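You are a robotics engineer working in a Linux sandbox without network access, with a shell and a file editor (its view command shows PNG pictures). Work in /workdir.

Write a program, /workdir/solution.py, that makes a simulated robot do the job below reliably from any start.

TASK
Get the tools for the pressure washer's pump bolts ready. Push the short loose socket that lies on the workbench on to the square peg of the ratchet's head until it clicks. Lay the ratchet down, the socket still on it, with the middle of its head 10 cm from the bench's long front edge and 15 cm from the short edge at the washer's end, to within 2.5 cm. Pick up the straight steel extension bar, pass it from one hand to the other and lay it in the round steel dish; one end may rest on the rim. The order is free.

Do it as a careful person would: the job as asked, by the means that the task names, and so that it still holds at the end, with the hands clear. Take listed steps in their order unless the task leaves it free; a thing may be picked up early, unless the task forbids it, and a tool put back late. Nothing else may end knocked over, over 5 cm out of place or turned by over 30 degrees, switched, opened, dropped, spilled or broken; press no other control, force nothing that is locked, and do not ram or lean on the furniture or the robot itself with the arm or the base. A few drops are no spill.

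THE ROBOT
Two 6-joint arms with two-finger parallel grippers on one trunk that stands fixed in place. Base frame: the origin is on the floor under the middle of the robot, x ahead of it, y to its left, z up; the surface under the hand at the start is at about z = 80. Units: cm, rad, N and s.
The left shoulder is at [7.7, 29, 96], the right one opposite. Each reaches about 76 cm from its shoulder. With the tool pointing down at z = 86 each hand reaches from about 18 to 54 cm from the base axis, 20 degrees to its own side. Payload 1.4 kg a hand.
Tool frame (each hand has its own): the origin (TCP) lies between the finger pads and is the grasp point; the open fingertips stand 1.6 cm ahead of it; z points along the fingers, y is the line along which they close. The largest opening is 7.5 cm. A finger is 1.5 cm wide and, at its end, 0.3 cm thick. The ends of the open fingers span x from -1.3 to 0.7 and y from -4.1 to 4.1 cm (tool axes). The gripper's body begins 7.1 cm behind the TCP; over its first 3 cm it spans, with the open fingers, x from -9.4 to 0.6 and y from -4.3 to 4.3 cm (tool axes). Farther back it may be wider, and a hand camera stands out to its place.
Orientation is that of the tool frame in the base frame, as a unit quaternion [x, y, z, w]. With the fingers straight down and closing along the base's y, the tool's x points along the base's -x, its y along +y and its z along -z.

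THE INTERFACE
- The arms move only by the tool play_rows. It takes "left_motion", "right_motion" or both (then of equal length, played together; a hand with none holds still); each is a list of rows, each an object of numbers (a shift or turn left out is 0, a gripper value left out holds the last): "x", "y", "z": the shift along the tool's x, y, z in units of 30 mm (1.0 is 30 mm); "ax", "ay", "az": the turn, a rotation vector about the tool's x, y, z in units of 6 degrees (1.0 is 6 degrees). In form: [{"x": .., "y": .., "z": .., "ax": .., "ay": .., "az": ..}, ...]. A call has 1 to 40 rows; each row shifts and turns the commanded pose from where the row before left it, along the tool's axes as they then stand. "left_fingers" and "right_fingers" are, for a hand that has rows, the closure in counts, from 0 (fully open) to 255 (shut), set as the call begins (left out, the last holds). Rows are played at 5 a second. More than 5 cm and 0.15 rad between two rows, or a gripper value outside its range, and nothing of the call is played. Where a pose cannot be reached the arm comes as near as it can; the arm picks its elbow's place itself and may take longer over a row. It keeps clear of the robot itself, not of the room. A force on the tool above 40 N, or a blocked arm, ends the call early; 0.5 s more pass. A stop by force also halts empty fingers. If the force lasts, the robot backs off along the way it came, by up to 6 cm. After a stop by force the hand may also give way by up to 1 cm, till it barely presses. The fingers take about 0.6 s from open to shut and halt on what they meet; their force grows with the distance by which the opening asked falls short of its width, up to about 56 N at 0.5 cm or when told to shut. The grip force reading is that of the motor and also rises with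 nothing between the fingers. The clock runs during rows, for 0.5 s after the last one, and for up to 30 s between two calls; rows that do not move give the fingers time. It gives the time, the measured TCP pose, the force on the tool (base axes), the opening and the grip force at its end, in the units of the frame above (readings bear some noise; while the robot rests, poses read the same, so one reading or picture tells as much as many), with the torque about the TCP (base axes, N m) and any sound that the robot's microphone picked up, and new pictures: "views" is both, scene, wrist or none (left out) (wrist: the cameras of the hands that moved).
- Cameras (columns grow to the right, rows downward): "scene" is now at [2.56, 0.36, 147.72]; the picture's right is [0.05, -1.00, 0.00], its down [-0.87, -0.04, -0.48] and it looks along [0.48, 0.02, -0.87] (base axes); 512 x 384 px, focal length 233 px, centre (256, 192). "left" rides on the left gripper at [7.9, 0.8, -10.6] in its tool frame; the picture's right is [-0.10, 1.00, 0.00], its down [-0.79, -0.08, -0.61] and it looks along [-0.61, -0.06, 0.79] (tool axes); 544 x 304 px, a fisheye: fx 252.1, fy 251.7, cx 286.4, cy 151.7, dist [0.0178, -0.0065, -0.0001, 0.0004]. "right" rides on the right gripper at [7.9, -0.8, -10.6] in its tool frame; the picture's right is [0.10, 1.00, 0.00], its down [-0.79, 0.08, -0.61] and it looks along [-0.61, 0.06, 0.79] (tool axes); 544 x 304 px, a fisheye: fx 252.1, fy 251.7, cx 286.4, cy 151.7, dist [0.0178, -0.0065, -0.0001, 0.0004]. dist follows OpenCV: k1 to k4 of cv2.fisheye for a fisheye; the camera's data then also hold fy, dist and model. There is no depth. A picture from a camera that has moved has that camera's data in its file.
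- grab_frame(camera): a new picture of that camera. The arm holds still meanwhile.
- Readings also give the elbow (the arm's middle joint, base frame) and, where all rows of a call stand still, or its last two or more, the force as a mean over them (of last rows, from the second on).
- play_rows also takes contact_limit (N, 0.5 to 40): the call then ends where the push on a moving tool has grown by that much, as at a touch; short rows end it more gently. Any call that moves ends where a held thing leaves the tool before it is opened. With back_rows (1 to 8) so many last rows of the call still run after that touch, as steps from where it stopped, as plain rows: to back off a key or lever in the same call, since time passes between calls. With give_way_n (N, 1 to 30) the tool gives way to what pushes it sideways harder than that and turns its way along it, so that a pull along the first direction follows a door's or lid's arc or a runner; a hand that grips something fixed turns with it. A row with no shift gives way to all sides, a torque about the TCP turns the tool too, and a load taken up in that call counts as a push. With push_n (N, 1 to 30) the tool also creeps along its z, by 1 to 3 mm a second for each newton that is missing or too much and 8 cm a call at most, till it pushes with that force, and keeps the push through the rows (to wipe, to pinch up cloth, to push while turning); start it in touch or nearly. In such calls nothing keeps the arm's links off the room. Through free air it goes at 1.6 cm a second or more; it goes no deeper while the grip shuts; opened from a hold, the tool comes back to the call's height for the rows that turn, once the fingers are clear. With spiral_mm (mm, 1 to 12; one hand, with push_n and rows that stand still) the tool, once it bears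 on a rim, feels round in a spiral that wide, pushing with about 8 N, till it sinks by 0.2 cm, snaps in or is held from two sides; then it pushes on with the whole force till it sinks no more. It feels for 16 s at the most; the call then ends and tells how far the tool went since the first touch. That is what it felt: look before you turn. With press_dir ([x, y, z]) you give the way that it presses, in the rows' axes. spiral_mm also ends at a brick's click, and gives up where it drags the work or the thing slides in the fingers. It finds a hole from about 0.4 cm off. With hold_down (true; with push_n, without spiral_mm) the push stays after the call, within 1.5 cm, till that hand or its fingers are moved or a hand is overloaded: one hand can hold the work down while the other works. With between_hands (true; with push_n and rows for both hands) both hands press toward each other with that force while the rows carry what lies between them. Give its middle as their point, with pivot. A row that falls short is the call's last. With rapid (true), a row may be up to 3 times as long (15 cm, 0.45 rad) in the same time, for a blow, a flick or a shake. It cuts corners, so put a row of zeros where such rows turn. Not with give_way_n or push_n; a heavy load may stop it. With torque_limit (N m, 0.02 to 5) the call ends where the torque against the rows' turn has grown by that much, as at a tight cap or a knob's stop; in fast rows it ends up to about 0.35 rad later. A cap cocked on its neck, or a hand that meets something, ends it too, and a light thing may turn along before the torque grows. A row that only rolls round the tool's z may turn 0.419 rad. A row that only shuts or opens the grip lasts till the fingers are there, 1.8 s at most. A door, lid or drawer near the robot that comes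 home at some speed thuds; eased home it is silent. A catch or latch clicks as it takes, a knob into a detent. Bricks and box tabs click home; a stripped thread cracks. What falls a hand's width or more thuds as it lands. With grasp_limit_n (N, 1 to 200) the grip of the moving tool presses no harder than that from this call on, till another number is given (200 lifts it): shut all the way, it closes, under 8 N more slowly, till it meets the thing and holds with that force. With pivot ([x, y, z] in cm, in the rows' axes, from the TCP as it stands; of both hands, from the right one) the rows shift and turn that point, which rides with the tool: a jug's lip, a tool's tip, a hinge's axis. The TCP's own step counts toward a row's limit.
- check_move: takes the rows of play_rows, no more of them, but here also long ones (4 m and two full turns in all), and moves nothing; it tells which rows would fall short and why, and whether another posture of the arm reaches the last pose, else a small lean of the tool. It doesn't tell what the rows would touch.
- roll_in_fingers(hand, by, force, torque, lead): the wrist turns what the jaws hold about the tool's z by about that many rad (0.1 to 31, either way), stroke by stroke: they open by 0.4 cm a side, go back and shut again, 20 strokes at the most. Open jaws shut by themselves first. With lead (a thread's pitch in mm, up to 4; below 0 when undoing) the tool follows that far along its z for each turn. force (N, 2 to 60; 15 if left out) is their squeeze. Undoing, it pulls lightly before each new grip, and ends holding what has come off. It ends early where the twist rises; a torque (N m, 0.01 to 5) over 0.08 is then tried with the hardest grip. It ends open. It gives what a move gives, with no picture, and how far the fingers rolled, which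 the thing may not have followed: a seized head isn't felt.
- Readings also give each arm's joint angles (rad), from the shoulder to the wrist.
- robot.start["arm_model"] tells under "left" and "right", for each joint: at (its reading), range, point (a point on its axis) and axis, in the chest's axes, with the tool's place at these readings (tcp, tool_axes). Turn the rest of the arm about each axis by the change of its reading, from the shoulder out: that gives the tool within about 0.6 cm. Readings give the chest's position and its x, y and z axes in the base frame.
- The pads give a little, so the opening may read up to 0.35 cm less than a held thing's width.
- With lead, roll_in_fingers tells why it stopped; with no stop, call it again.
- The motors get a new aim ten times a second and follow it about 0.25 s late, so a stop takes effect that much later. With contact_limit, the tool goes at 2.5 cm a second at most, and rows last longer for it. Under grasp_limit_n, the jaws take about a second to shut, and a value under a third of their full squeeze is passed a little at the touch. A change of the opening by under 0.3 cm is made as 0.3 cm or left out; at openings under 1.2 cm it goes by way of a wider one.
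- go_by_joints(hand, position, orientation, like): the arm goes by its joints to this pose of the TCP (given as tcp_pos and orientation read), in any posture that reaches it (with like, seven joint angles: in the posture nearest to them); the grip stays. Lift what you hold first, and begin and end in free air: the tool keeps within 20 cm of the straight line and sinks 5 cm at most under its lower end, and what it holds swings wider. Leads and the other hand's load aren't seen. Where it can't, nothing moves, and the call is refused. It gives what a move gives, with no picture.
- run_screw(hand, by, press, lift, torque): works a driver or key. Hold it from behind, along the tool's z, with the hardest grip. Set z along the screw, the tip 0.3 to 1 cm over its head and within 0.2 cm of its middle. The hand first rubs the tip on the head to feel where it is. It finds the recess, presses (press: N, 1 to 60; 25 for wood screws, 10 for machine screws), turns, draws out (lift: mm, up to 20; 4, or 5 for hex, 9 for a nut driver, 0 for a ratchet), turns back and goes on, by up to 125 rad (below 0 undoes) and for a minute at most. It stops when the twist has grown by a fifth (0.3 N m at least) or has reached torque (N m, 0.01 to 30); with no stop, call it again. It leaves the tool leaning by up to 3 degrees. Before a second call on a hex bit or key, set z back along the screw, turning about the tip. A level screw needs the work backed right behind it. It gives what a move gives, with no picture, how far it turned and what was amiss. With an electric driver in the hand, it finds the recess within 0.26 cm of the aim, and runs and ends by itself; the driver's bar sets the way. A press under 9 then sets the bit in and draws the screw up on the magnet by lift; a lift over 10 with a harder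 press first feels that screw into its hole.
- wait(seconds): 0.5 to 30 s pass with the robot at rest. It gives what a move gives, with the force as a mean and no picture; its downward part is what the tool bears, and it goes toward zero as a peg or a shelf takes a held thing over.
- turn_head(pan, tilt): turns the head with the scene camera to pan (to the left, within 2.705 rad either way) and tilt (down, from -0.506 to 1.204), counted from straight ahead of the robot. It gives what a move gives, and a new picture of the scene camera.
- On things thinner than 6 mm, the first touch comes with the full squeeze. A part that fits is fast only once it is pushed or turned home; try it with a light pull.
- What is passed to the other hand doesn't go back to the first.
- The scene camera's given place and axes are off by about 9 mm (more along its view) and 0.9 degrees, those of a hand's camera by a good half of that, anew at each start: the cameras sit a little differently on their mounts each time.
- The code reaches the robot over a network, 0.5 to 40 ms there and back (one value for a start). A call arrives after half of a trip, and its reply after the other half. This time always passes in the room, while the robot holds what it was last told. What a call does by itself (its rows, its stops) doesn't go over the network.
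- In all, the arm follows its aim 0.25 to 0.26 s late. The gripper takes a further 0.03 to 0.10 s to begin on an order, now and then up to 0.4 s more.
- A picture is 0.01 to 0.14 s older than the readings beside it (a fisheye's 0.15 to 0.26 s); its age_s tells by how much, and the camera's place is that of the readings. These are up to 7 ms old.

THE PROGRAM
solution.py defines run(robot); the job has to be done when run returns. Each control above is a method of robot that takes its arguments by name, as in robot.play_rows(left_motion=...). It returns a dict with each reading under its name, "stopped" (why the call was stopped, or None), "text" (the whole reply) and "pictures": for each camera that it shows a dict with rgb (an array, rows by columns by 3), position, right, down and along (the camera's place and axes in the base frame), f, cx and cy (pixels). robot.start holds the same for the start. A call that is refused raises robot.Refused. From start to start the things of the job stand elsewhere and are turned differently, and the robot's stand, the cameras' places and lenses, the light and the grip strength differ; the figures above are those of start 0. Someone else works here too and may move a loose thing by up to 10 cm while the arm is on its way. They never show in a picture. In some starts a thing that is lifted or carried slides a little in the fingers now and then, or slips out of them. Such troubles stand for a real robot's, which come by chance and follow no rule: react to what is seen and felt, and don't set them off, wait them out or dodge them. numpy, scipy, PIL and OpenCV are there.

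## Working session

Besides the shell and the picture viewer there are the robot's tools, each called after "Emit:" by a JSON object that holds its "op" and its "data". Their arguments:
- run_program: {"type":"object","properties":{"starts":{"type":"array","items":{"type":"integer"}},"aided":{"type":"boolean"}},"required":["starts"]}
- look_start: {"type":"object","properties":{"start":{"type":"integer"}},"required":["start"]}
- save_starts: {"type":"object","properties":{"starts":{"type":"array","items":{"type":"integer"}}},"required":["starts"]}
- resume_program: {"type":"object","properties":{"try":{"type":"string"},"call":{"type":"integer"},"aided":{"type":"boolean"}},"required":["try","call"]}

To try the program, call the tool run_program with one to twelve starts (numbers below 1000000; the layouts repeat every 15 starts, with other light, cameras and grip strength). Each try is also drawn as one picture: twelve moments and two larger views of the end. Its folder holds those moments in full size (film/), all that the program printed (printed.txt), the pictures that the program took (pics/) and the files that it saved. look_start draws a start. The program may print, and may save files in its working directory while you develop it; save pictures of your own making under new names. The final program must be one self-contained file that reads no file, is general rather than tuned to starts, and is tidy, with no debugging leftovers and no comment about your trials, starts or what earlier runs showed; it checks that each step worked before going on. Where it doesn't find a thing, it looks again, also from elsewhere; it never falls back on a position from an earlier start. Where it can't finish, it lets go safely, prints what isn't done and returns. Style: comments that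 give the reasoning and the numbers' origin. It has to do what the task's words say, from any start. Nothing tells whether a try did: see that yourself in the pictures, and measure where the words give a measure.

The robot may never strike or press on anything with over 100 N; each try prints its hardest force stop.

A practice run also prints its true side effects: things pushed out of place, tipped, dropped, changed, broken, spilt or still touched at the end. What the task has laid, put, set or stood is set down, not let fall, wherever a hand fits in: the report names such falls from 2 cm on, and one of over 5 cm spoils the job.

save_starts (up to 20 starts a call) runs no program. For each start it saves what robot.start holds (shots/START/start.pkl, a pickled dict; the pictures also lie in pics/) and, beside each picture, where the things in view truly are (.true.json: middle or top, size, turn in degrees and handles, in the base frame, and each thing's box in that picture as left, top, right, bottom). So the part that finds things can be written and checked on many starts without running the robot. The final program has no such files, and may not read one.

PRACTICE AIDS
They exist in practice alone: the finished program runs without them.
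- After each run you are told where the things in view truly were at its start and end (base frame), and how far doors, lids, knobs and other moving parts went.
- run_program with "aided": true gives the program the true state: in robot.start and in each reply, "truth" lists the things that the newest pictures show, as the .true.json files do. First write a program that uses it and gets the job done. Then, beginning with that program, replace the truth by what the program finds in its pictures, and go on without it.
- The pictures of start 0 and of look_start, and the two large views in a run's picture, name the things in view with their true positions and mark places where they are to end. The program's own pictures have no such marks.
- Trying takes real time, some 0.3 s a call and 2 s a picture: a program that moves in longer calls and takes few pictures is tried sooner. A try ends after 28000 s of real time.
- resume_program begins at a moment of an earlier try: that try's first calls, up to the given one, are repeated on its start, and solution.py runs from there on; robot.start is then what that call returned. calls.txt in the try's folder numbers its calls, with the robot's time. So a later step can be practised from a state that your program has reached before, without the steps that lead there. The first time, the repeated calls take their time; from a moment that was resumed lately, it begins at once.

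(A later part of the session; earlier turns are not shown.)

Emit:
{"op": "run_program", "data": {"starts": [407,1013,2291,3456,4520,5777,6104,7355,8888,9123,10240,11999]}}

```text
start 407: the program ran to its end; ended at 314 s after 122 calls; force stops 0; side effects: none; picture: runs/039_start407/film.png
truly, at the start (base frame, cm): ratchet middle [48.3, 4.9, 81.6], turned -90.0 degrees; workbench top [73.2, -47.4, 80.0], turned -90.0 degrees; extension bar middle [36.8, -18.8, 80.7], turned -91.0 degrees; steel parts dish middle [54.0, -17.0, 82.1], turned -90.0 degrees; socket middle [40.0, 0.0, 81.3], turned -90.0 degrees; right washer wheel middle [73.5, -16.4, 95.3], turned to 0.0 degrees (shut 0.0, open 360.0); pump bolt middle [69.5, 13.8, 80.6], turned -138.0 degrees
truly, at the end (base frame, cm): ratchet middle [38.8, 18.6, 81.6], turned -62.0 degrees; workbench top [73.2, -47.4, 80.0], turned -90.0 degrees; extension bar middle [52.8, -16.8, 83.7], turned 119.0 degrees; steel parts dish middle [54.0, -17.0, 82.1], turned -90.0 degrees; socket middle [42.0, 11.1, 83.3], turned -61.0 degrees; spanner middle [62.5, -47.0, 80.4], turned -86.0 degrees
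truly, parts that move: right washer wheel turns from 0 (shut) to 360 (open) degrees: 0 at the start, 0 to 0 on the way, 0 at the end; right engine lug slides from 0 (shut) to 0 (open) mm: 0 at the start, 0 to 0 on the way, 0 at the end; old pump inlet nut turns from 0 (shut) to 360 (open) degrees: -0 at the start, -0 to -0 on the way, -0 at the end

start 1013: the program ran to its end; ended at 317 s after 123 calls; force stops 0; side effects: none; picture: runs/039_start1013/film.png
truly, at the start (base frame, cm): ratchet middle [45.1, 4.1, 81.6], turned -90.0 degrees; workbench top [73.2, -47.4, 80.0], turned -90.0 degrees; extension bar middle [36.8, -18.8, 80.7], turned -91.0 degrees; steel parts dish middle [54.0, -17.0, 82.1], turned -90.0 degrees; socket middle [40.0, 0.0, 81.3], turned -90.0 degrees; right washer wheel middle [73.5, -16.4, 95.3], turned to 0.0 degrees (shut 0.0, open 360.0); pump bolt middle [69.5, 13.8, 80.6], turned -138.0 degrees
truly, at the end (base frame, cm): ratchet middle [38.2, 18.4, 81.6], turned -61.0 degrees; workbench top [73.2, -47.4, 80.0], turned -90.0 degrees; extension bar middle [52.8, -16.9, 83.7], turned 117.0 degrees; steel parts dish middle [54.0, -17.0, 82.1], turned -90.0 degrees; socket middle [41.5, 11.0, 83.3], turned -62.0 degrees; spanner middle [62.5, -47.0, 80.4], turned -86.0 degrees
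truly, parts that move: right washer wheel turns from 0 (shut) to 360 (open) degrees: 0 at the start, 0 to 0 on the way, 0 at the end; right engine lug slides from 0 (shut) to 0 (open) mm: 0 at the start, 0 to 0 on the way, 0 at the end; old pump inlet nut turns from 0 (shut) to 360 (open) degrees: -0 at the start, -0 to -0 on the way, -0 at the end

start 2291: the program ran to its end; ended at 319 s after 127 calls; force stops 0; side effects: none; picture: runs/039_start2291/film.png
truly, at the start (base frame, cm): ratchet middle [43.5, 3.9, 81.6], turned -90.0 degrees; workbench top [73.2, -47.4, 80.0], turned -90.0 degrees; extension bar middle [36.8, -18.8, 80.7], turned -91.0 degrees; steel parts dish middle [54.0, -17.0, 82.1], turned -90.0 degrees; socket middle [40.0, 0.0, 81.3], turned -90.0 degrees; right washer wheel middle [73.5, -16.4, 95.3], turned to 0.0 degrees (shut 0.0, open 360.0); pump bolt middle [69.5, 13.8, 80.6], turned -138.0 degrees
truly, at the end (base frame, cm): ratchet middle [38.7, 18.2, 81.6], turned -62.0 degrees; workbench top [73.2, -47.4, 80.0], turned -90.0 degrees; extension bar middle [52.4, -17.0, 83.7], turned 119.0 degrees; steel parts dish middle [54.0, -17.0, 82.1], turned -90.0 degrees; socket middle [41.9, 10.8, 83.3], turned -62.0 degrees; spanner middle [62.5, -47.0, 80.4], turned -86.0 degrees
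truly, parts that move: right washer wheel turns from 0 (shut) to 360 (open) degrees: 0 at the start, 0 to 0 on the way, 0 at the end; old pump inlet nut turns from 0 (shut) to 360 (open) degrees: -0 at the start, -0 to -0 on the way, -0 at the end; oil filler neck slides from 0 (shut) to 0 (open) mm: -0 at the start, -0 to -0 on the way, -0 at the end

start 3456: the program ran to its end; ended at 312 s after 120 calls; force stops 0; side effects: none; picture: runs/039_start3456/film.png
truly, at the start (base frame, cm): ratchet middle [44.9, 9.5, 81.6], turned -90.0 degrees; workbench top [68.3, -42.3, 80.0], turned -90.0 degrees; extension bar middle [31.9, -13.8, 80.7], turned -91.0 degrees; steel parts dish middle [49.0, -12.0, 82.1], turned -90.0 degrees; socket middle [35.0, 5.0, 81.3], turned -90.0 degrees; pump bolt middle [64.5, 18.8, 80.6], turned -138.0 degrees; right washer wheel middle [68.5, -11.3, 95.3], turned to 0.0 degrees (shut 0.0, open 360.0)
truly, at the end (base frame, cm): ratchet middle [33.9, 23.2, 81.6], turned -60.0 degrees; workbench top [68.3, -42.3, 80.0], turned -90.0 degrees; extension bar middle [47.5, -12.1, 83.7], turned 120.0 degrees; steel parts dish middle [49.0, -12.0, 82.1], turned -90.0 degrees; socket middle [37.3, 15.9, 83.3], turned -60.0 degrees; spanner middle [57.5, -42.0, 80.4], turned -86.0 degrees
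truly, parts that move: right washer wheel turns from 0 (shut) to 360 (open) degrees: 0 at the start, 0 to 0 on the way, 0 at the end; old pump inlet nut turns from 0 (shut) to 360 (open) degrees: -0 at the start, -0 to -0 on the way, -0 at the end; right engine lug slides from 0 (shut) to 0 (open) mm: 0 at the start, 0 to 0 on the way, 0 at the end

start 4520: the program ran to its end; ended at 337 s after 138 calls; force stops 0; side effects: none; picture: runs/039_start4520/film.png
truly, at the start (base frame, cm): ratchet middle [46.3, 4.4, 81.6], turned -90.0 degrees; workbench top [73.2, -52.4, 80.0], turned -90.0 degrees; extension bar middle [36.8, -23.8, 80.7], turned -91.0 degrees; steel parts dish middle [54.0, -22.0, 82.1], turned -90.0 degrees; socket middle [40.0, -5.0, 81.3], turned -90.0 degrees; right washer wheel middle [73.5, -21.4, 95.3], turned to 0.0 degrees (shut 0.0, open 360.0)
truly, at the end (base frame, cm): ratchet middle [38.3, 13.4, 81.6], turned -62.0 degrees; workbench top [73.2, -52.4, 80.0], turned -90.0 degrees; extension bar middle [52.9, -21.8, 83.7], turned 115.0 degrees; steel parts dish middle [54.0, -22.0, 82.1], turned -90.0 degrees; socket middle [41.6, 6.0, 83.3], turned -62.0 degrees
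truly, parts that move: right washer wheel turns from 0 (shut) to 360 (open) degrees: 0 at the start, 0 to 0 on the way, 0 at the end; old pump inlet nut turns from 0 (shut) to 360 (open) degrees: -0 at the start, -0 to -0 on the way, -0 at the end; right engine lug slides from 0 (shut) to 0 (open) mm: 0 at the start, 0 to 0 on the way, 0 at the end

start 5777: the program ran to its end; ended at 309 s after 127 calls; force stops 0; side effects: none; picture: runs/039_start5777/film.png
truly, at the start (base frame, cm): ratchet middle [48.3, 4.9, 81.6], turned -90.0 degrees; workbench top [73.2, -47.4, 80.0], turned -90.0 degrees; extension bar middle [36.8, -18.8, 80.7], turned -91.0 degrees; steel parts dish middle [54.0, -17.0, 82.1], turned -90.0 degrees; socket middle [40.0, 0.0, 81.3], turned -90.0 degrees; right washer wheel middle [73.5, -16.4, 95.3], turned to 0.0 degrees (shut 0.0, open 360.0); pump bolt middle [69.5, 13.8, 80.6], turned -138.0 degrees
truly, at the end (base frame, cm): ratchet middle [38.6, 18.5, 81.6], turned -63.0 degrees; workbench top [73.2, -47.4, 80.0], turned -90.0 degrees; extension bar middle [52.9, -17.2, 83.7], turned 118.0 degrees; steel parts dish middle [54.0, -17.0, 82.1], turned -90.0 degrees; socket middle [41.8, 11.0, 83.3], turned -63.0 degrees; spanner middle [62.5, -47.0, 80.4], turned -86.0 degrees
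truly, parts that move: right washer wheel turns from 0 (shut) to 360 (open) degrees: 0 at the start, 0 to 0 on the way, 0 at the end; old pump inlet nut turns from 0 (shut) to 360 (open) degrees: -0 at the start, -0 to -0 on the way, -0 at the end; right engine lug slides from 0 (shut) to 0 (open) mm: 0 at the start, 0 to 0 on the way, 0 at the end

start 6104: the program ran to its end; ended at 314 s after 129 calls; force stops 0; side effects: none; picture: runs/039_start6104/film.png
truly, at the start (base frame, cm): ratchet middle [51.2, 8.6, 81.6], turned -90.0 degrees; workbench top [73.2, -47.4, 80.0], turned -90.0 degrees; extension bar middle [36.8, -18.8, 80.7], turned -91.0 degrees; steel parts dish middle [54.0, -17.0, 82.1], turned -90.0 degrees; socket middle [40.0, 0.0, 81.3], turned -90.0 degrees; right washer wheel middle [73.5, -16.4, 95.3], turned to 0.0 degrees (shut 0.0, open 360.0)
truly, at the end (base frame, cm): ratchet middle [38.4, 18.2, 81.6], turned -61.0 degrees; workbench top [73.2, -47.4, 80.0], turned -90.0 degrees; extension bar middle [52.4, -17.0, 83.7], turned 118.0 degrees; steel parts dish middle [54.0, -17.0, 82.1], turned -90.0 degrees; socket middle [41.8, 10.9, 83.3], turned -61.0 degrees; spanner middle [62.5, -47.0, 80.4], turned -86.0 degrees
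truly, parts that move: right washer wheel turns from 0 (shut) to 360 (open) degrees: 0 at the start, 0 to 0 on the way, 0 at the end; old pump inlet nut turns from 0 (shut) to 360 (open) degrees: -0 at the start, -0 to -0 on the way, -0 at the end; right engine lug slides from 0 (shut) to 0 (open) mm: 0 at the start, 0 to 0 on the way, 0 at the end

start 7355: the program ran to its end; ended at 1594 s after 713 calls; force stops 0; side effects: none; picture: runs/039_start7355/film.png
truly, at the start (base frame, cm): ratchet middle [46.3, 4.4, 81.6], turned -90.0 degrees; workbench top [73.2, -52.4, 80.0], turned -90.0 degrees; extension bar middle [36.8, -23.8, 80.7], turned -91.0 degrees; steel parts dish middle [54.0, -22.0, 82.1], turned -90.0 degrees; socket middle [40.0, -5.0, 81.3], turned -90.0 degrees; pump bolt middle [69.5, 8.8, 80.6], turned -138.0 degrees
truly, at the end (base frame, cm): ratchet middle [38.3, 13.2, 81.6], turned -63.0 degrees; workbench top [73.2, -52.4, 80.0], turned -90.0 degrees; extension bar middle [52.6, -21.8, 83.7], turned 115.0 degrees; steel parts dish middle [54.0, -22.0, 82.1], turned -90.0 degrees; socket middle [41.4, 5.7, 83.3], turned -152.0 degrees
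truly, parts that move: right washer wheel turns from 0 (shut) to 360 (open) degrees: 0 at the start, 0 to 0 on the way, 0 at the end; old pump inlet nut turns from 0 (shut) to 360 (open) degrees: -0 at the start, -0 to -0 on the way, -0 at the end; right engine lug slides from 0 (shut) to 0 (open) mm: 0 at the start, 0 to 0 on the way, 0 at the end

start 8888: the program ran to its end; ended at 311 s after 120 calls; force stops 0; side effects: none; picture: runs/039_start8888/film.png
truly, at the start (base frame, cm): ratchet middle [45.1, 4.1, 81.6], turned -90.0 degrees; workbench top [73.2, -47.4, 80.0], turned -90.0 degrees; extension bar middle [36.8, -18.8, 80.7], turned -91.0 degrees; steel parts dish middle [54.0, -17.0, 82.1], turned -90.0 degrees; socket middle [40.0, 0.0, 81.3], turned -90.0 degrees; right washer wheel middle [73.5, -16.4, 95.3], turned to 0.0 degrees (shut 0.0, open 360.0)
truly, at the end (base frame, cm): ratchet middle [37.9, 18.6, 81.6], turned -60.0 degrees; workbench top [73.2, -47.4, 80.0], turned -90.0 degrees; extension bar middle [52.7, -17.0, 83.7], turned 117.0 degrees; steel parts dish middle [54.0, -17.0, 82.1], turned -90.0 degrees; socket middle [41.4, 11.2, 83.3], turned -60.0 degrees; spanner middle [62.5, -47.0, 80.4], turned -86.0 degrees
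truly, parts that move: right washer wheel turns from 0 (shut) to 360 (open) degrees: 0 at the start, 0 to 0 on the way, 0 at the end; old pump inlet nut turns from 0 (shut) to 360 (open) degrees: -0 at the start, -0 to -0 on the way, -0 at the end; right engine lug slides from 0 (shut) to 0 (open) mm: 0 at the start, 0 to 0 on the way, 0 at the end

start 9123: the program ran to its end; ended at 316 s after 123 calls; force stops 0; side effects: none; picture: runs/039_start9123/film.png
truly, at the start (base frame, cm): ratchet middle [52.5, -0.6, 81.6], turned -90.0 degrees; workbench top [78.2, -52.4, 80.0], turned -90.0 degrees; extension bar middle [41.8, -23.8, 80.7], turned -91.0 degrees; steel parts dish middle [59.0, -22.0, 82.1], turned -90.0 degrees; socket middle [45.0, -5.0, 81.3], turned -90.0 degrees
truly, at the end (base frame, cm): ratchet middle [43.1, 13.5, 81.6], turned -62.0 degrees; workbench top [78.2, -52.4, 80.0], turned -90.0 degrees; extension bar middle [57.2, -22.1, 83.7], turned 116.0 degrees; steel parts dish middle [59.0, -22.0, 82.1], turned -90.0 degrees; socket middle [46.2, 6.1, 83.3], turned -62.0 degrees
truly, parts that move: right washer wheel turns from 0 (shut) to 360 (open) degrees: 0 at the start, 0 to 0 on the way, 0 at the end; old pump inlet nut turns from 0 (shut) to 360 (open) degrees: -0 at the start, -0 to -0 on the way, -0 at the end; right engine lug slides from 0 (shut) to 0 (open) mm: 0 at the start, 0 to 0 on the way, 0 at the end

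start 10240: the program ran to its end; ended at 318 s after 124 calls; force stops 0; side effects: none; picture: runs/039_start10240/film.png
truly, at the start (base frame, cm): ratchet middle [45.2, 14.8, 81.6], turned -90.0 degrees; workbench top [73.2, -42.4, 80.0], turned -90.0 degrees; extension bar middle [36.8, -13.8, 80.7], turned -91.0 degrees; steel parts dish middle [54.0, -12.0, 82.1], turned -90.0 degrees; socket middle [40.0, 5.0, 81.3], turned -90.0 degrees; pump bolt middle [69.5, 18.8, 80.6], turned -138.0 degrees
truly, at the end (base frame, cm): ratchet middle [38.3, 23.8, 81.6], turned -60.0 degrees; workbench top [73.2, -42.4, 80.0], turned -90.0 degrees; extension bar middle [52.3, -12.1, 83.7], turned 119.0 degrees; steel parts dish middle [54.0, -12.0, 82.1], turned -90.0 degrees; socket middle [41.7, 16.5, 83.3], turned -60.0 degrees; spanner middle [62.5, -42.0, 80.4], turned -86.0 degrees
truly, parts that move: right washer wheel turns from 0 (shut) to 360 (open) degrees: 0 at the start, 0 to 0 on the way, 0 at the end; old pump inlet nut turns from 0 (shut) to 360 (open) degrees: -0 at the start, -0 to -0 on the way, -0 at the end

start 11999: the program ran to its end; ended at 319 s after 140 calls; force stops 0; side effects: none; picture: runs/039_start11999/film.png
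truly, at the start (base frame, cm): ratchet middle [51.2, 8.6, 81.6], turned -90.0 degrees; workbench top [73.2, -47.4, 80.0], turned -90.0 degrees; extension bar middle [36.8, -18.8, 80.7], turned -91.0 degrees; steel parts dish middle [54.0, -17.0, 82.1], turned -90.0 degrees; socket middle [40.0, 0.0, 81.3], turned -90.0 degrees; pump bolt middle [69.5, 13.8, 80.6], turned -138.0 degrees; right washer wheel middle [73.5, -16.4, 95.3], turned to 0.0 degrees (shut 0.0, open 360.0)
truly, at the end (base frame, cm): ratchet middle [38.5, 18.5, 81.6], turned -62.0 degrees; workbench top [73.2, -47.4, 80.0], turned -90.0 degrees; extension bar middle [51.8, -16.9, 83.6], turned -172.0 degrees; steel parts dish middle [54.0, -17.0, 82.1], turned -90.0 degrees; socket middle [41.8, 11.1, 83.3], turned -61.0 degrees; spanner middle [62.5, -47.0, 80.4], turned -86.0 degrees
truly, parts that move: right washer wheel turns from 0 (shut) to 360 (open) degrees: 0 at the start, 0 to 0 on the way, 0 at the end; old pump inlet nut turns from 0 (shut) to 360 (open) degrees: -0 at the start, -0 to -0 on the way, -0 at the end; right engine lug slides from 0 (shut) to 0 (open) mm: 0 at the start, 0 to 0 on the way, 0 at the end; oil filler neck slides from 0 (shut) to 0 (open) mm: -0 at the start, -0 to -0 on the way, -0 at the end
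```

```bash
cd /workdir; grep -v "slide \[" runs/039_start7355/dev.txt | cut -c1-260 | head -150
```

```text
#16 calibrated [[60, 108, 160, 213, 265, 242], [285, 300, 293, 296, 300, 251]] 0.29
#16 stock dish [ 54.52 -20.71  80.  ] 0.0 0.64
#16 stock ratchet [46.26  4.49 80.  ] -89.0 0.72
#16 stock extension bar [ 38.13 -23.06  80.  ] -2.5 0.73
#16 stock socket [40.09 -4.04 80.  ] 0.0 0.78
#16 >>> look_round t 45.5
   [#17 grab_frame] taken
#17 still there dish 0.46 0.3
#17 still there ratchet 0.51 0.13
#17 still there extension bar 0.5 0.33
#17 still there socket 0.6 0.13
#17 >>> fit_socket_on t 45.5
#18 locate socket [40.16 -4.02 80.  ] 0.0 0.84 []
   [#19 check_move] every row is in reach
#20 last look socket rise 3.0 shift [-0.02  0.04  0.  ] 0.76 []
#27 grasped 1.86 [-0.11 -0.08 -0.46] []
#28 socket in hand [-0.12  0.    1.81] [-0.11  0.    1.81] 0.91
#28 carry right rise 1.5
#31 >>> take_ratchet t 94.4
#32 locate ratchet [46.34  4.45 80.  ] -88.25 0.74 []
   [#33 check_move] every row is in reach
#34 last look ratchet rise 3.0 shift [-0.05 -0.    0.  ] 0.73 []
#39 grasped 1.15 [0.1  0.02 0.07] []
#39 carry left rise 1.5
#47 set down left [ 0.82 -0.73 -0.03] [-0.1  0.9  5.3]
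#47 >>> find_head t 130.6
#50 head [40.48 -8.22 82.66] 15.07 [(array([40.55, -7.82, 82.15]), np.float32(1.62), np.float64(17.1)), (array([40.55, -7.82, 82.15]), np.float32(1.62), np.float64(16.9))] -76.12 []
#54 socket in hand [-0.11  0.    1.81] [-0.12  0.    1.81] 0.93
#55 landed -0.15 [40.49 -7.75 82.14] lag [ 0.12 -0.36 -0.46]
#57 push 10 0 0.48 [-7.2 -3.7 10.7] []
#58 >>> find_head t 159.7
#64 head [40.63 -7.86 82.22] 17.34 [(array([41.67, -7.58, 82.15]), np.float32(0.59), np.float64(30.3)), (array([41.79, -7.51, 82.15]), np.float32(0.54), np.float64(-1.5))] -76.16 []
Setback: the ratchet's head is not where the left hand should hold it.
#64 >>> clear_hands t 172.2
   [#65 check_move] every row is in reach
#65 carry right rise 3.0
#74 set down right [-0.1  -0.01 -0.03] [-0.4  1.2  5.6]
   [#79 check_move] every row is in reach
#79 carry left rise 1.5
#85 set down left [ 0.39 -0.3   0.17] [-0.1 -0.3  1.3]
#89 >>> look_round t 217.9
   [#90 grab_frame] taken
   [#99 grab_frame] taken
#99 stock dish [ 54.62 -20.44  80.  ] 0.0 0.66
#99 stock ratchet [39.89  3.77 80.  ] -76.88 0.79
#99 stock extension bar [ 38.02 -22.94  80.  ] -3.75 0.55
#99 stock socket [ 36.76 -16.42  80.  ] 0.0 0.7
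#99 >>> fit_socket_on t 249.6
#100 locate socket [ 36.72 -16.49  80.  ] 0.0 0.86 []
   [#101 check_move] every row is in reach
#102 last look socket rise 3.0 shift [ 0.   -0.04  0.  ] 0.81 []
#108 grasped 1.86 [-0.15  0.01 -0.07] []
#109 socket in hand [-0.16 -0.    2.38] [-0.12 -0.    2.38] 0.88
#109 carry right rise 1.5
#112 >>> take_ratchet t 283.1
#113 locate ratchet [39.92  3.81 80.  ] -77.0 0.74 []
   [#114 check_move] every row is in reach
#115 last look ratchet rise 3.0 shift [0. 0. 0.] 0.71 []
#119 grasped 1.15 [0.14 0.09 0.07] []
#119 carry left rise 1.5
#128 set down left [ 1.01 -0.86 -0.04] [0.3 0.3 5.3]
#128 >>> find_head t 315.1
#132 head [40.69 -8.35 82.62] 14.83 [(array([40.65, -7.99, 82.15]), np.float32(1.6), np.float64(20.1)), (array([40.65, -7.99, 82.15]), np.float32(1.6), np.float64(20.2))] -76.12 []
#135 socket in hand [-0.12 -0.    2.38] [-0.13 -0.    2.38] 0.91
#136 landed -0.04 [40.69 -7.92 82.17] lag [ 0.22 -0.11 -0.19]
#147 push 10 0 0.13 [-7.2 -3.9 10.6] []
#148 >>> find_head t 362.6
#152 head [40.74 -8.03 82.24] 20.28 [(array([40.68, -8.12, 82.15]), np.float32(1.58), np.float64(14.7)), (array([40.66, -8.13, 82.15]), np.float32(1.55), np.float64(7.1))] -76.06 []
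#156 socket in hand [-0.13 -0.    2.38] [-0.03 -0.    2.38] 0.93
#157 landed -0.05 [40.72 -8.01 82.17] lag [ 0.23 -0.32 -0.33]
#171 push 10 0 0.06 [-4.5 -1.8 11.2] []
#172 >>> find_head t 417.9
#176 head [40.69 -8.12 82.07] 14.62 [(array([40.75, -8.2 , 82.15]), np.float32(1.56), np.float64(9.4)), (array([40.74, -8.21, 82.15]), np.float32(1.56), np.float64(8.2))] -76.01 []
#179 socket in hand [-0.03 -0.    2.38] [-0.01 -0.    2.38] 0.93
#180 landed 0.02 [40.82 -8.24 82.16] lag [-0.01 -0.03 -0.04]
#204 >>> find_head t 486.7
#208 head [40.73 -8.25 82.17] 9.47 [(array([40.74, -8.33, 82.15]), np.float32(1.58), np.float64(9.8)), (array([40.77, -8.32, 82.15]), np.float32(1.57), np.float64(7.5))] -76.08 []
#212 socket in hand [-0.01 -0.    2.38] [ 0.14 -0.    2.38] 0.9
#213 landed 0.05 [40.68 -8.2  82.15] lag [-0.17 -0.23  0.1 ]
#218 push 10 0 0.03 [-5.2 -2.7 11.3] []
Setback: the socket does not go on to the peg.
#219 >>> clear_hands t 524.6
   [#220 check_move] every row is in reach
#220 carry right rise 3.0
#227 set down right [0.17 0.02 0.03] [4.6 1.5 7.2]
   [#232 check_move] every row is in reach
#232 carry left rise 1.5
#238 set down left [ 0.32 -0.3   0.16] [-1.3  0.2  5.1]
#242 >>> look_round t 565.4
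   [#243 grab_frame] taken
   [#252 grab_frame] taken
#252 stock dish [ 54.52 -20.67  80.  ] 0.0 0.67
#252 stock ratchet [38.29  4.05 80.  ] -77.25 0.76
#252 stock extension bar [ 38.06 -23.    80.  ] -3.13 0.71
#252 stock socket [ 41.89 -16.32  80.  ] 0.0 0.78
#252 >>> fit_socket_on t 597.4
#253 locate socket [ 41.92 -16.34  80.  ] 0.0 0.87 []
   [#254 check_move] every row is in reach
#255 last look socket rise 3.0 shift [-0.02 -0.04  0.  ] 0.78 []
#259 grasped 1.74 [ 0.1  -0.03  0.06] []
#260 socket in hand [ 0.1  -0.    2.53] [0.12 0.   2.53] 0.95
#260 carry right rise 1.5
#263 >>> take_ratchet t 627.1
#264 locate ratchet [38.33  3.96 80.  ] -77.38 0.74 []
   [#265 check_move] every row is in reach
#266 last look ratchet rise 3.0 shift [-0.01 -0.    0.  ] 0.69 []
#270 grasped 1.15 [ 0.11 -0.01  0.05] []
#270 carry left rise 1.5
#279 set down left [ 1.02 -1.04  0.04] [ 2.5 -0.7  4.7]
#279 >>> find_head t 658.4
#282 head [40.67 -8.51 82.84] 15.19 [(array([40.83, -8.19, 82.15]), np.float32(1.58), np.float64(12.9)), (array([40.84, -8.2 , 82.15]), np.float32(1.58), np.float64(13.5))] -75.97 []
#284 socket in hand [0.12 0.   2.53] [0.35 0.   2.53] 0.93
#285 landed 0.25 [40.82 -8.14 82.15] lag [-0.09 -0.   -0.03]
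#309 >>> find_head t 723.4
#313 head [40.87 -8.22 82.18] 13.7 [(array([40.87, -8.26, 82.15]), np.float32(1.56), np.float64(14.3)), (array([40.87, -8.26, 82.15]), np.float32(1.56), np.float64(14.2))] -75.93 []
#316 socket in hand [0.35 0.   2.53] [0.37 0.   2.53] 0.94
#317 landed 0.27 [40.85 -8.17 82.15] lag [-0.08 -0.09 -0.04]
#341 >>> find_head t 789.4
#345 head [40.93 -8.25 82.16] 14.35 [(array([40.9 , -8.31, 82.15]), np.float32(1.56), np.float64(12.8)), (array([40.9 , -8.31, 82.15]), np.float32(1.56), np.float64(12.7))] -75.85 []
#349 socket in hand [0.37 0.   2.53] [0.37 0.   2.53] 0.92
#350 landed 0.3 [41.   -8.33 82.17] lag [ 0.11 -0.01  0.47]
#362 push 10 0 0.1 [-1.6 -0.7 11.4] []
#363 >>> find_head t 838.1
#367 head [40.93 -8.29 82.14] 12.82 [(array([40.94, -8.32, 82.15]), np.float32(1.56), np.float64(8.9)), (array([40.92, -8.32, 82.15]), np.float32(1.55), np.float64(6.7))] -75.86 []
#370 socket in hand [0.37 0.   2.53] [0.35 0.   2.53] 0.94
#371 landed 0.28 [40.89 -8.27 82.14] lag [-0.18 -0.01  0.14]
Setback: the socket does not go on to the peg.
#374 >>> clear_hands t 864.4
   [#375 check_move] every row is in reach
#375 carry right rise 3.0
#382 set down right [0.03 0.08 0.19] [ 1.3 -0.6  7.7]
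   [#387 check_move] every row is in reach
#387 carry left rise 1.5
#394 set down left [ 0.37 -0.2   0.1 ] [0.5 0.  1.2]
#398 >>> look_round t 905.2
   [#399 grab_frame] taken
   [#408 grab_frame] taken
#408 stock dish [ 54.51 -20.66  80.  ] 0.0 0.65
#408 stock ratchet [39.88  4.   80.  ] -77.5 0.76
#408 stock extension bar [ 38.03 -23.1   80.  ] -4.13 0.61
#408 stock socket [ 41.8  -16.34  80.  ] 0.0 0.72
#408 >>> fit_socket_on t 935.6
#409 locate socket [ 41.88 -16.4   80.  ] 0.0 0.86 []
   [#410 check_move] every row is in reach
#411 last look socket rise 3.0 shift [0.04 0.07 0.  ] 0.79 []
#415 grasped 1.86 [-0.03  0.01  0.07] []
#416 socket in hand [-0.03  0.    2.48] [0.02 0.   2.48] 0.92
#416 carry right rise 1.5
#419 >>> take_ratchet t 965.0
#420 locate ratchet [39.93  4.04 80.  ] -77.75 0.75 []
```

```bash
cd /workdir; grep -v "slide \[" runs/039_start11999/dev.txt | cut -c1-260 | tail -70; for s in 407 1013 2291 3456 4520 5777 6104 7355 8888 9123 10240 11999; do echo $s $(grep -c "slide \[" runs/039_start$s/dev.txt) $(grep -c Setback runs/039_start$s/dev.txt) $(tail -2 runs/039_start$s/dev.txt); done
```

```text
#26 grasped 1.89 [0.15 0.11 0.05] []
#27 socket in hand [ 0.15 -0.    2.34] [ 0.04 -0.    2.34] 0.86
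#27 carry right rise 1.5
#30 >>> take_ratchet t 94.7
#31 locate ratchet [51.31  7.69 80.  ] -90.38 0.7 []
   [#32 check_move] every row is in reach
#33 last look ratchet rise 3.0 shift [-0.06  0.    0.  ] 0.7 []
#40 grasped 1.15 [ 0.03 -0.1  -0.07] []
#40 carry left rise 1.5
#50 set down left [ 0.95 -0.67  0.02] [-1.6  1.1  6.7]
#50 >>> find_head t 132.0
#54 head [40.48 -3.87 82.65] 15.11 [(array([40.51, -3.6 , 82.15]), np.float32(1.38), np.float64(15.1)), (array([40.5 , -3.61, 82.15]), np.float32(1.38), np.float64(14.4))] -77.16 []
#58 socket in hand [ 0.04 -0.    2.34] [0.04 0.   2.34] 0.86
#59 landed -0.04 [40.49 -3.65 82.15] lag [ 0.06 -0.24 -0.36]
#64 push 10 0 0.71 [-7.1 -4.   9.9] []
   [#65 play_rows] heard: snap
#65 push 20 0 1.4 [-9.4 -6.2 19.6] []
#70 >>> lay_ratchet t 180.4
#70 carry left rise 1.5
#80 set down left [ 0.59 -0.09 -0.02] [-0.6  0.5  4.1]
#84 locate ratchet [38.93 18.32 80.  ] -61.63 0.73 []
#84 laid [-0.43  0.06 -0.  ] []
#84 >>> look_round t 205.4
   [#86 grab_frame] taken
#86 still there dish 0.52 0.33
#86 still there ratchet 0.59 0.45
#86 still there extension bar 0.6 0.11
#86 >>> fetch_bar t 214.1
#87 locate extension bar [ 37.89 -18.85  80.  ] -5.12 0.79 []
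   [#88 check_move] left hand would fall short: row 2 (row 2: the arm would meet the robot's body; short by 2.6 cm and 0.0 rad; no clear posture reaches the last pose from here; it does with the tool turned by [-0.14, 0.175, -0.14] rad about the base axes)
   [#89 check_move] left hand would fall short: row 2 (row 2: the arm would meet the robot's body; short by 1.2 cm and 0.0 rad; no clear posture reaches the last pose from here; it does with the tool turned by [-0.209, 0.017, -0.157] rad about the base axes)
   [#90 check_move] left hand would fall short: row 2 (row 2: the arm would meet the robot's body; short by 4.1 cm and 0.0 rad; no clear posture reaches the last pose from here; it does with the tool turned by [0.0, 0.262, -0.017] rad about the base axes)
   [#91 check_move] left hand would fall short: row 2 (row 2: the arm would meet the robot's body; short by 2.6 cm and 0.0 rad; no clear posture reaches the last pose from here; it does with the tool turned by [-0.122, 0.192, -0.14] rad about the base axes)
   [#92 check_move] left hand would fall short: row 2 (row 2: the arm would meet the robot's body; short by 5.4 cm and 0.017 rad; no clear posture reaches the last pose from here; it does with the tool turned by [0.0, -0.262, 0.017] rad about the base axes)
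   [#93 check_move] left hand would fall short: row 2 (row 2: the arm would meet the robot's body; short by 0.9 cm and 0.0 rad; no clear posture reaches the last pose from here; it does with the tool turned by [-0.209, 0.035, -0.157] rad about the base axes)
   [#94 check_move] left hand would fall short: row 2 (row 2: the arm would meet the robot's body; short by 4.1 cm and 0.0 rad; no clear posture reaches the last pose from here; it does with the tool turned by [0.035, 0.262, -0.017] rad about the base axes)
   [#95 check_move] left hand would fall short: row 1, 2 (row 1: the arm would meet the robot's body; short by 1.0 cm and 0.105 rad; no clear posture reaches the last pose from here; it does with the tool turned by [0.087, -0.175, 0.175] rad about the base axe
   [#96 check_move] left hand would fall short: row 2 (row 2: the arm would meet the robot's body; short by 2.5 cm and 0.0 rad; no clear posture reaches the last pose from here; it does with the tool turned by [-0.192, 0.017, -0.175] rad about the base axes)
   [#97 check_move] left hand would fall short: row 2 (row 2: the arm would meet the robot's body; short by 5.4 cm and 0.0 rad; no clear posture reaches the last pose from here; it does with the tool turned by [-0.035, -0.262, 0.017] rad about the base axes)
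   [#98 check_move] every row is in reach
#99 last look extension bar rise 3.0 shift [-0.02 -0.17  0.  ] 0.84 []
#107 grasped 1.07 [ 0.17 -0.39  0.27] []
#107 bar grip: slant 30.96 -20.26 [-4.75  0.01  1.79]
#107 >>> pass_bar t 240.7
#107 offer 8 32 6.0
   [#112 grab_frame] taken
#112 bar slide left 11.1 -1.15
#113 bar tip left -1.16 0.61 []
#119 both 1.15 1.07 [-0.4 -0.9  1.2] [ 0.6 -1.9  0.3] [ 2.8  -0.12  0.65] []
#123 >>> lay_bar t 275.8
   [#124 grab_frame] taken
#124 bar slide right 10.1 -0.18
#125 bar tip right -0.41 0.67 []
#126 locate dish [ 53.92 -17.11  80.  ] 0.0 0.7 []
#126 bar tip right 0.41 0.56 []
   [#127 check_move] every row is in reach
#127 dish goal [ 49.43 -17.65  84.23] 0.83 [ 0.96  0.13 -0.23]
#132 set down right [0.13 0.1  0.11] [-0.5  0.6  2.7]
#132 []
#136 locate dish [ 54.02 -17.12  80.  ] 0.0 0.58 []
#136 in dish 0.73 []
#137 >>> look_round t 306.1
   [#138 grab_frame] taken
#138 still there dish 0.49 0.06
#138 still there ratchet 0.59 0.72
#139 locate ratchet [39.24 18.2  80.  ] -62.0 0.74 []
#139 laid [-0.71  0.2  -0.  ] []
#139 >>> clear_hands t 311.0
The job is done.
calls 140 real time 640 cpu 79
407 5 0 The job is done. calls 122 real time 636 cpu 79
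1013 4 0 The job is done. calls 123 real time 656 cpu 78
2291 6 0 The job is done. calls 127 real time 652 cpu 79
3456 4 0 The job is done. calls 120 real time 622 cpu 80
4520 13 0 The job is done. calls 138 real time 664 cpu 84
5777 1 0 The job is done. calls 127 real time 642 cpu 78
6104 3 0 The job is done. calls 129 real time 646 cpu 79
7355 214 4 The job is done. calls 713 real time 3117 cpu 283
8888 3 0 The job is done. calls 120 real time 637 cpu 80
9123 4 0 The job is done. calls 123 real time 631 cpu 79
10240 6 0 The job is done. calls 124 real time 627 cpu 80
11999 4 0 The job is done. calls 140 real time 640 cpu 79
```

```bash
cd /workdir; grep -v "slide \[" runs/039_start7355/dev.txt | cut -c1-260 | tail -n +150; sed -n '/#47 >>>/,/#64 >>>/p' runs/039_start7355/dev.txt | cut -c1-260
```

```text
#420 locate ratchet [39.93  4.04 80.  ] -77.75 0.75 []
   [#421 check_move] every row is in reach
#422 last look ratchet rise 3.0 shift [0.03 0.01 0.  ] 0.71 []
#427 grasped 1.15 [ 0.15  0.02 -0.04] []
#427 carry left rise 1.5
#436 set down left [ 1.05 -0.86 -0.03] [-0.2  1.1  7.4]
#436 >>> find_head t 998.1
#440 head [40.8  -8.31 82.68] 14.7 [(array([40.78, -8.02, 82.15]), np.float32(1.58), np.float64(13.6)), (array([40.78, -8.02, 82.15]), np.float32(1.58), np.float64(13.5))] -75.48 []
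#444 socket in hand [0.02 0.   2.48] [0.05 0.   2.48] 0.9
#445 landed -0.01 [40.81 -8.01 82.16] lag [-0.07 -0.35 -0.17]
#469 >>> find_head t 1064.8
#473 head [40.89 -8.14 82.24] 13.98 [(array([40.91, -8.22, 82.15]), np.float32(1.59), np.float64(11.7)), (array([40.9 , -8.22, 82.15]), np.float32(1.59), np.float64(11.3))] -75.57 []
#477 socket in hand [0.05 0.   2.48] [0.03 0.   2.48] 0.93
#478 landed -0.03 [40.96 -8.27 82.16] lag [ 0.13 -0.13 -0.44]
#502 >>> find_head t 1131.9
#506 head [40.94 -8.3  82.16] 11.83 [(array([40.97, -8.35, 82.15]), np.float32(1.56), np.float64(10.0)), (array([40.99, -8.35, 82.15]), np.float32(1.56), np.float64(11.2))] -75.64 []
#510 socket in hand [0.03 0.   2.48] [0.06 0.   2.48] 0.9
#511 landed -0.05 [40.96 -8.37 82.14] lag [ 0.16 -0.25 -0.28]
#535 >>> find_head t 1199.1
#539 head [41.02 -8.37 82.11] 11.21 [(array([41.04, -8.45, 82.15]), np.float32(1.57), np.float64(10.5)), (array([41.04, -8.45, 82.15]), np.float32(1.57), np.float64(9.9))] -75.54 []
#543 socket in hand [0.06 0.   2.48] [0.02 0.   2.48] 0.92
#544 landed 0.04 [41.01 -8.33 82.15] lag [-0.05 -0.21 -0.46]
Setback: the socket does not go on to the peg.
#568 >>> clear_hands t 1267.1
   [#569 check_move] every row is in reach
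#569 carry right rise 3.0
#576 set down right [-0.04  0.07 -0.06] [-0.2  1.3  6. ]
   [#581 check_move] every row is in reach
#581 carry left rise 1.5
#587 set down left [ 0.48 -0.15  0.12] [-1.2  0.   2.3]
#591 >>> look_round t 1307.3
   [#592 grab_frame] taken
   [#601 grab_frame] taken
#601 stock dish [ 54.64 -20.52  80.  ] 0.0 0.67
#601 stock ratchet [39.87 10.06 80.  ] -77.5 0.78
#601 stock extension bar [ 38.   -22.98  80.  ] -4.13 0.57
#601 stock socket [ 40.18 -16.16  80.  ] 0.0 0.7
#601 >>> fit_socket_on t 1338.4
#602 locate socket [ 40.24 -16.18  80.  ] 0.0 0.84 []
   [#603 check_move] every row is in reach
#604 last look socket rise 3.0 shift [0.   0.04 0.  ] 0.8 []
#611 grasped 1.87 [-0.    0.01 -0.24] []
#612 socket in hand [-0.    0.    2.21] [0.04 0.   2.21] 0.89
#612 carry right rise 1.5
#615 >>> take_ratchet t 1369.5
#616 locate ratchet [39.97 10.07 80.  ] -77.38 0.74 []
   [#617 check_move] every row is in reach
#618 last look ratchet rise 3.0 shift [-0.05 -0.01  0.  ] 0.69 []
#623 grasped 1.15 [ 0.03  0.02 -0.06] []
#623 carry left rise 1.5
#632 set down left [ 1.14 -0.82  0.07] [ 2.4 -0.6  6.9]
#632 >>> find_head t 1402.2
#636 head [40.9  -8.27 82.77] 14.91 [(array([40.84, -8.03, 82.15]), np.float32(1.59), np.float64(14.9)), (array([40.84, -8.03, 82.15]), np.float32(1.59), np.float64(15.0))] -75.53 []
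#640 socket in hand [0.04 0.   2.21] [0.05 0.   2.21] 0.92
#641 landed -0.03 [40.82 -8.05 82.14] lag [-0.04 -0.41 -0.35]
#645 push 10 0 0.68 [-4.1 -0.5 11.2] []
   [#646 play_rows] heard: snap
#646 push 20 0 1.32 [-8.7 -3.8 19.5] []
#651 >>> lay_ratchet t 1448.0
#651 carry left rise 1.5
#660 set down left [ 0.65 -0.21  0.32] [-1.7  1.   6.7]
#664 locate ratchet [38.49 13.61 80.  ] -61.0 0.75 []
#664 laid [-0.26  0.52 -0.  ] []
#664 >>> look_round t 1472.9
   [#666 grab_frame] taken
#666 still there dish 0.47 0.17
#666 still there ratchet 0.54 0.31
#666 still there extension bar 0.51 0.49
#666 >>> fetch_bar t 1483.4
#667 locate extension bar [ 38.56 -23.16  80.  ] -4.0 0.78 []
   [#668 check_move] left hand would fall short: row 1, 2 (row 1: the arm would meet the robot's body; short by 0.6 cm and 0.052 rad; no clear posture reaches the last pose from here; it does with the tool turned by [-0.052, -0.262, 0.017] rad about the base a
   [#669 check_move] left hand would fall short: row 2 (row 2: the arm would meet the robot's body; short by 4.6 cm and 0.0 rad; no clear posture reaches the last pose from here; it does with the tool turned by [-0.157, 0.035, -0.209] rad about the base axes)
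   [#670 check_move] left hand would fall short: row 2 (row 2: the arm would meet the robot's body; short by 1.1 cm and 0.0 rad; no clear posture reaches the last pose from here; it does with the tool turned by [-0.175, 0.052, -0.192] rad about the base axes)
   [#671 check_move] left hand would fall short: row 2 (row 2: the arm would meet the robot's body; short by 5.2 cm and 0.0 rad; no clear posture reaches the last pose from here; it does with the tool turned by [-0.14, 0.035, -0.209] rad about the base axes)
   [#672 check_move] every row is in reach
#673 last look extension bar rise 3.51 shift [-0.01 -0.11  0.  ] 0.8 []
#679 grasped 1.1 [ 0.11 -0.25  0.11] []
#679 bar grip: slant 40.69 -23.93 [-5.09  0.01  1.71]
#679 >>> pass_bar t 1510.8
#679 offer 8 36 6.0
   [#684 grab_frame] taken
#684 bar slide left 11.9 -0.69
#685 bar tip left 1.85 0.64 []
#692 both 1.14 1.09 [-2.8  0.4 -0.2] [ 0.  -0.1  0.5] [ 2.03 -0.25  0.59] []
#696 >>> lay_bar t 1548.6
   [#697 grab_frame] taken
#697 bar slide right 9.5 0.02
#698 bar tip right -0.16 0.68 []
#699 locate dish [ 54.52 -20.87  80.  ] 0.0 0.66 []
#699 bar tip right -0.89 0.6 []
   [#700 check_move] every row is in reach
#700 dish goal [ 50.59 -21.14  84.11] 0.71 [ 0.97  0.09 -0.23]
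#705 set down right [0.56 0.03 0.37] [2.7 0.9 2.9]
#705 []
#709 locate dish [ 54.73 -20.87  80.  ] 0.0 0.65 []
#709 in dish 0.61 []
#710 >>> look_round t 1578.9
   [#711 grab_frame] taken
#711 still there dish 0.46 0.19
#711 still there ratchet 0.53 0.51
#712 locate ratchet [38.66 13.45 80.  ] -61.38 0.76 []
#712 laid [-0.4  0.7 -0. ] []
#712 >>> clear_hands t 1584.3
The job is done.
calls 713 real time 3117 cpu 283
#47 >>> find_head t 130.6
#50 head [40.48 -8.22 82.66] 15.07 [(array([40.55, -7.82, 82.15]), np.float32(1.62), np.float64(17.1)), (array([40.55, -7.82, 82.15]), np.float32(1.62), np.float64(16.9))] -76.12 []
#54 socket in hand [-0.11  0.    1.81] [-0.12  0.    1.81] 0.93
#55 landed -0.15 [40.49 -7.75 82.14] lag [ 0.12 -0.36 -0.46]
#55 slide [ 0.12 -0.32 -0.18] foot [0.03 0.03 0.83] dark 0.91 to (0, 0.04) F [-3.2 -1.4  5.6] []
#57 push 10 0 0.48 [-7.2 -3.7 10.7] []
#58 >>> find_head t 159.7
#64 head [40.63 -7.86 82.22] 17.34 [(array([41.67, -7.58, 82.15]), np.float32(0.59), np.float64(30.3)), (array([41.79, -7.51, 82.15]), np.float32(0.54), np.float64(-1.5))] -76.16 []
Setback: the ratchet's head is not where the left hand should hold it.
#64 >>> clear_hands t 172.2
```

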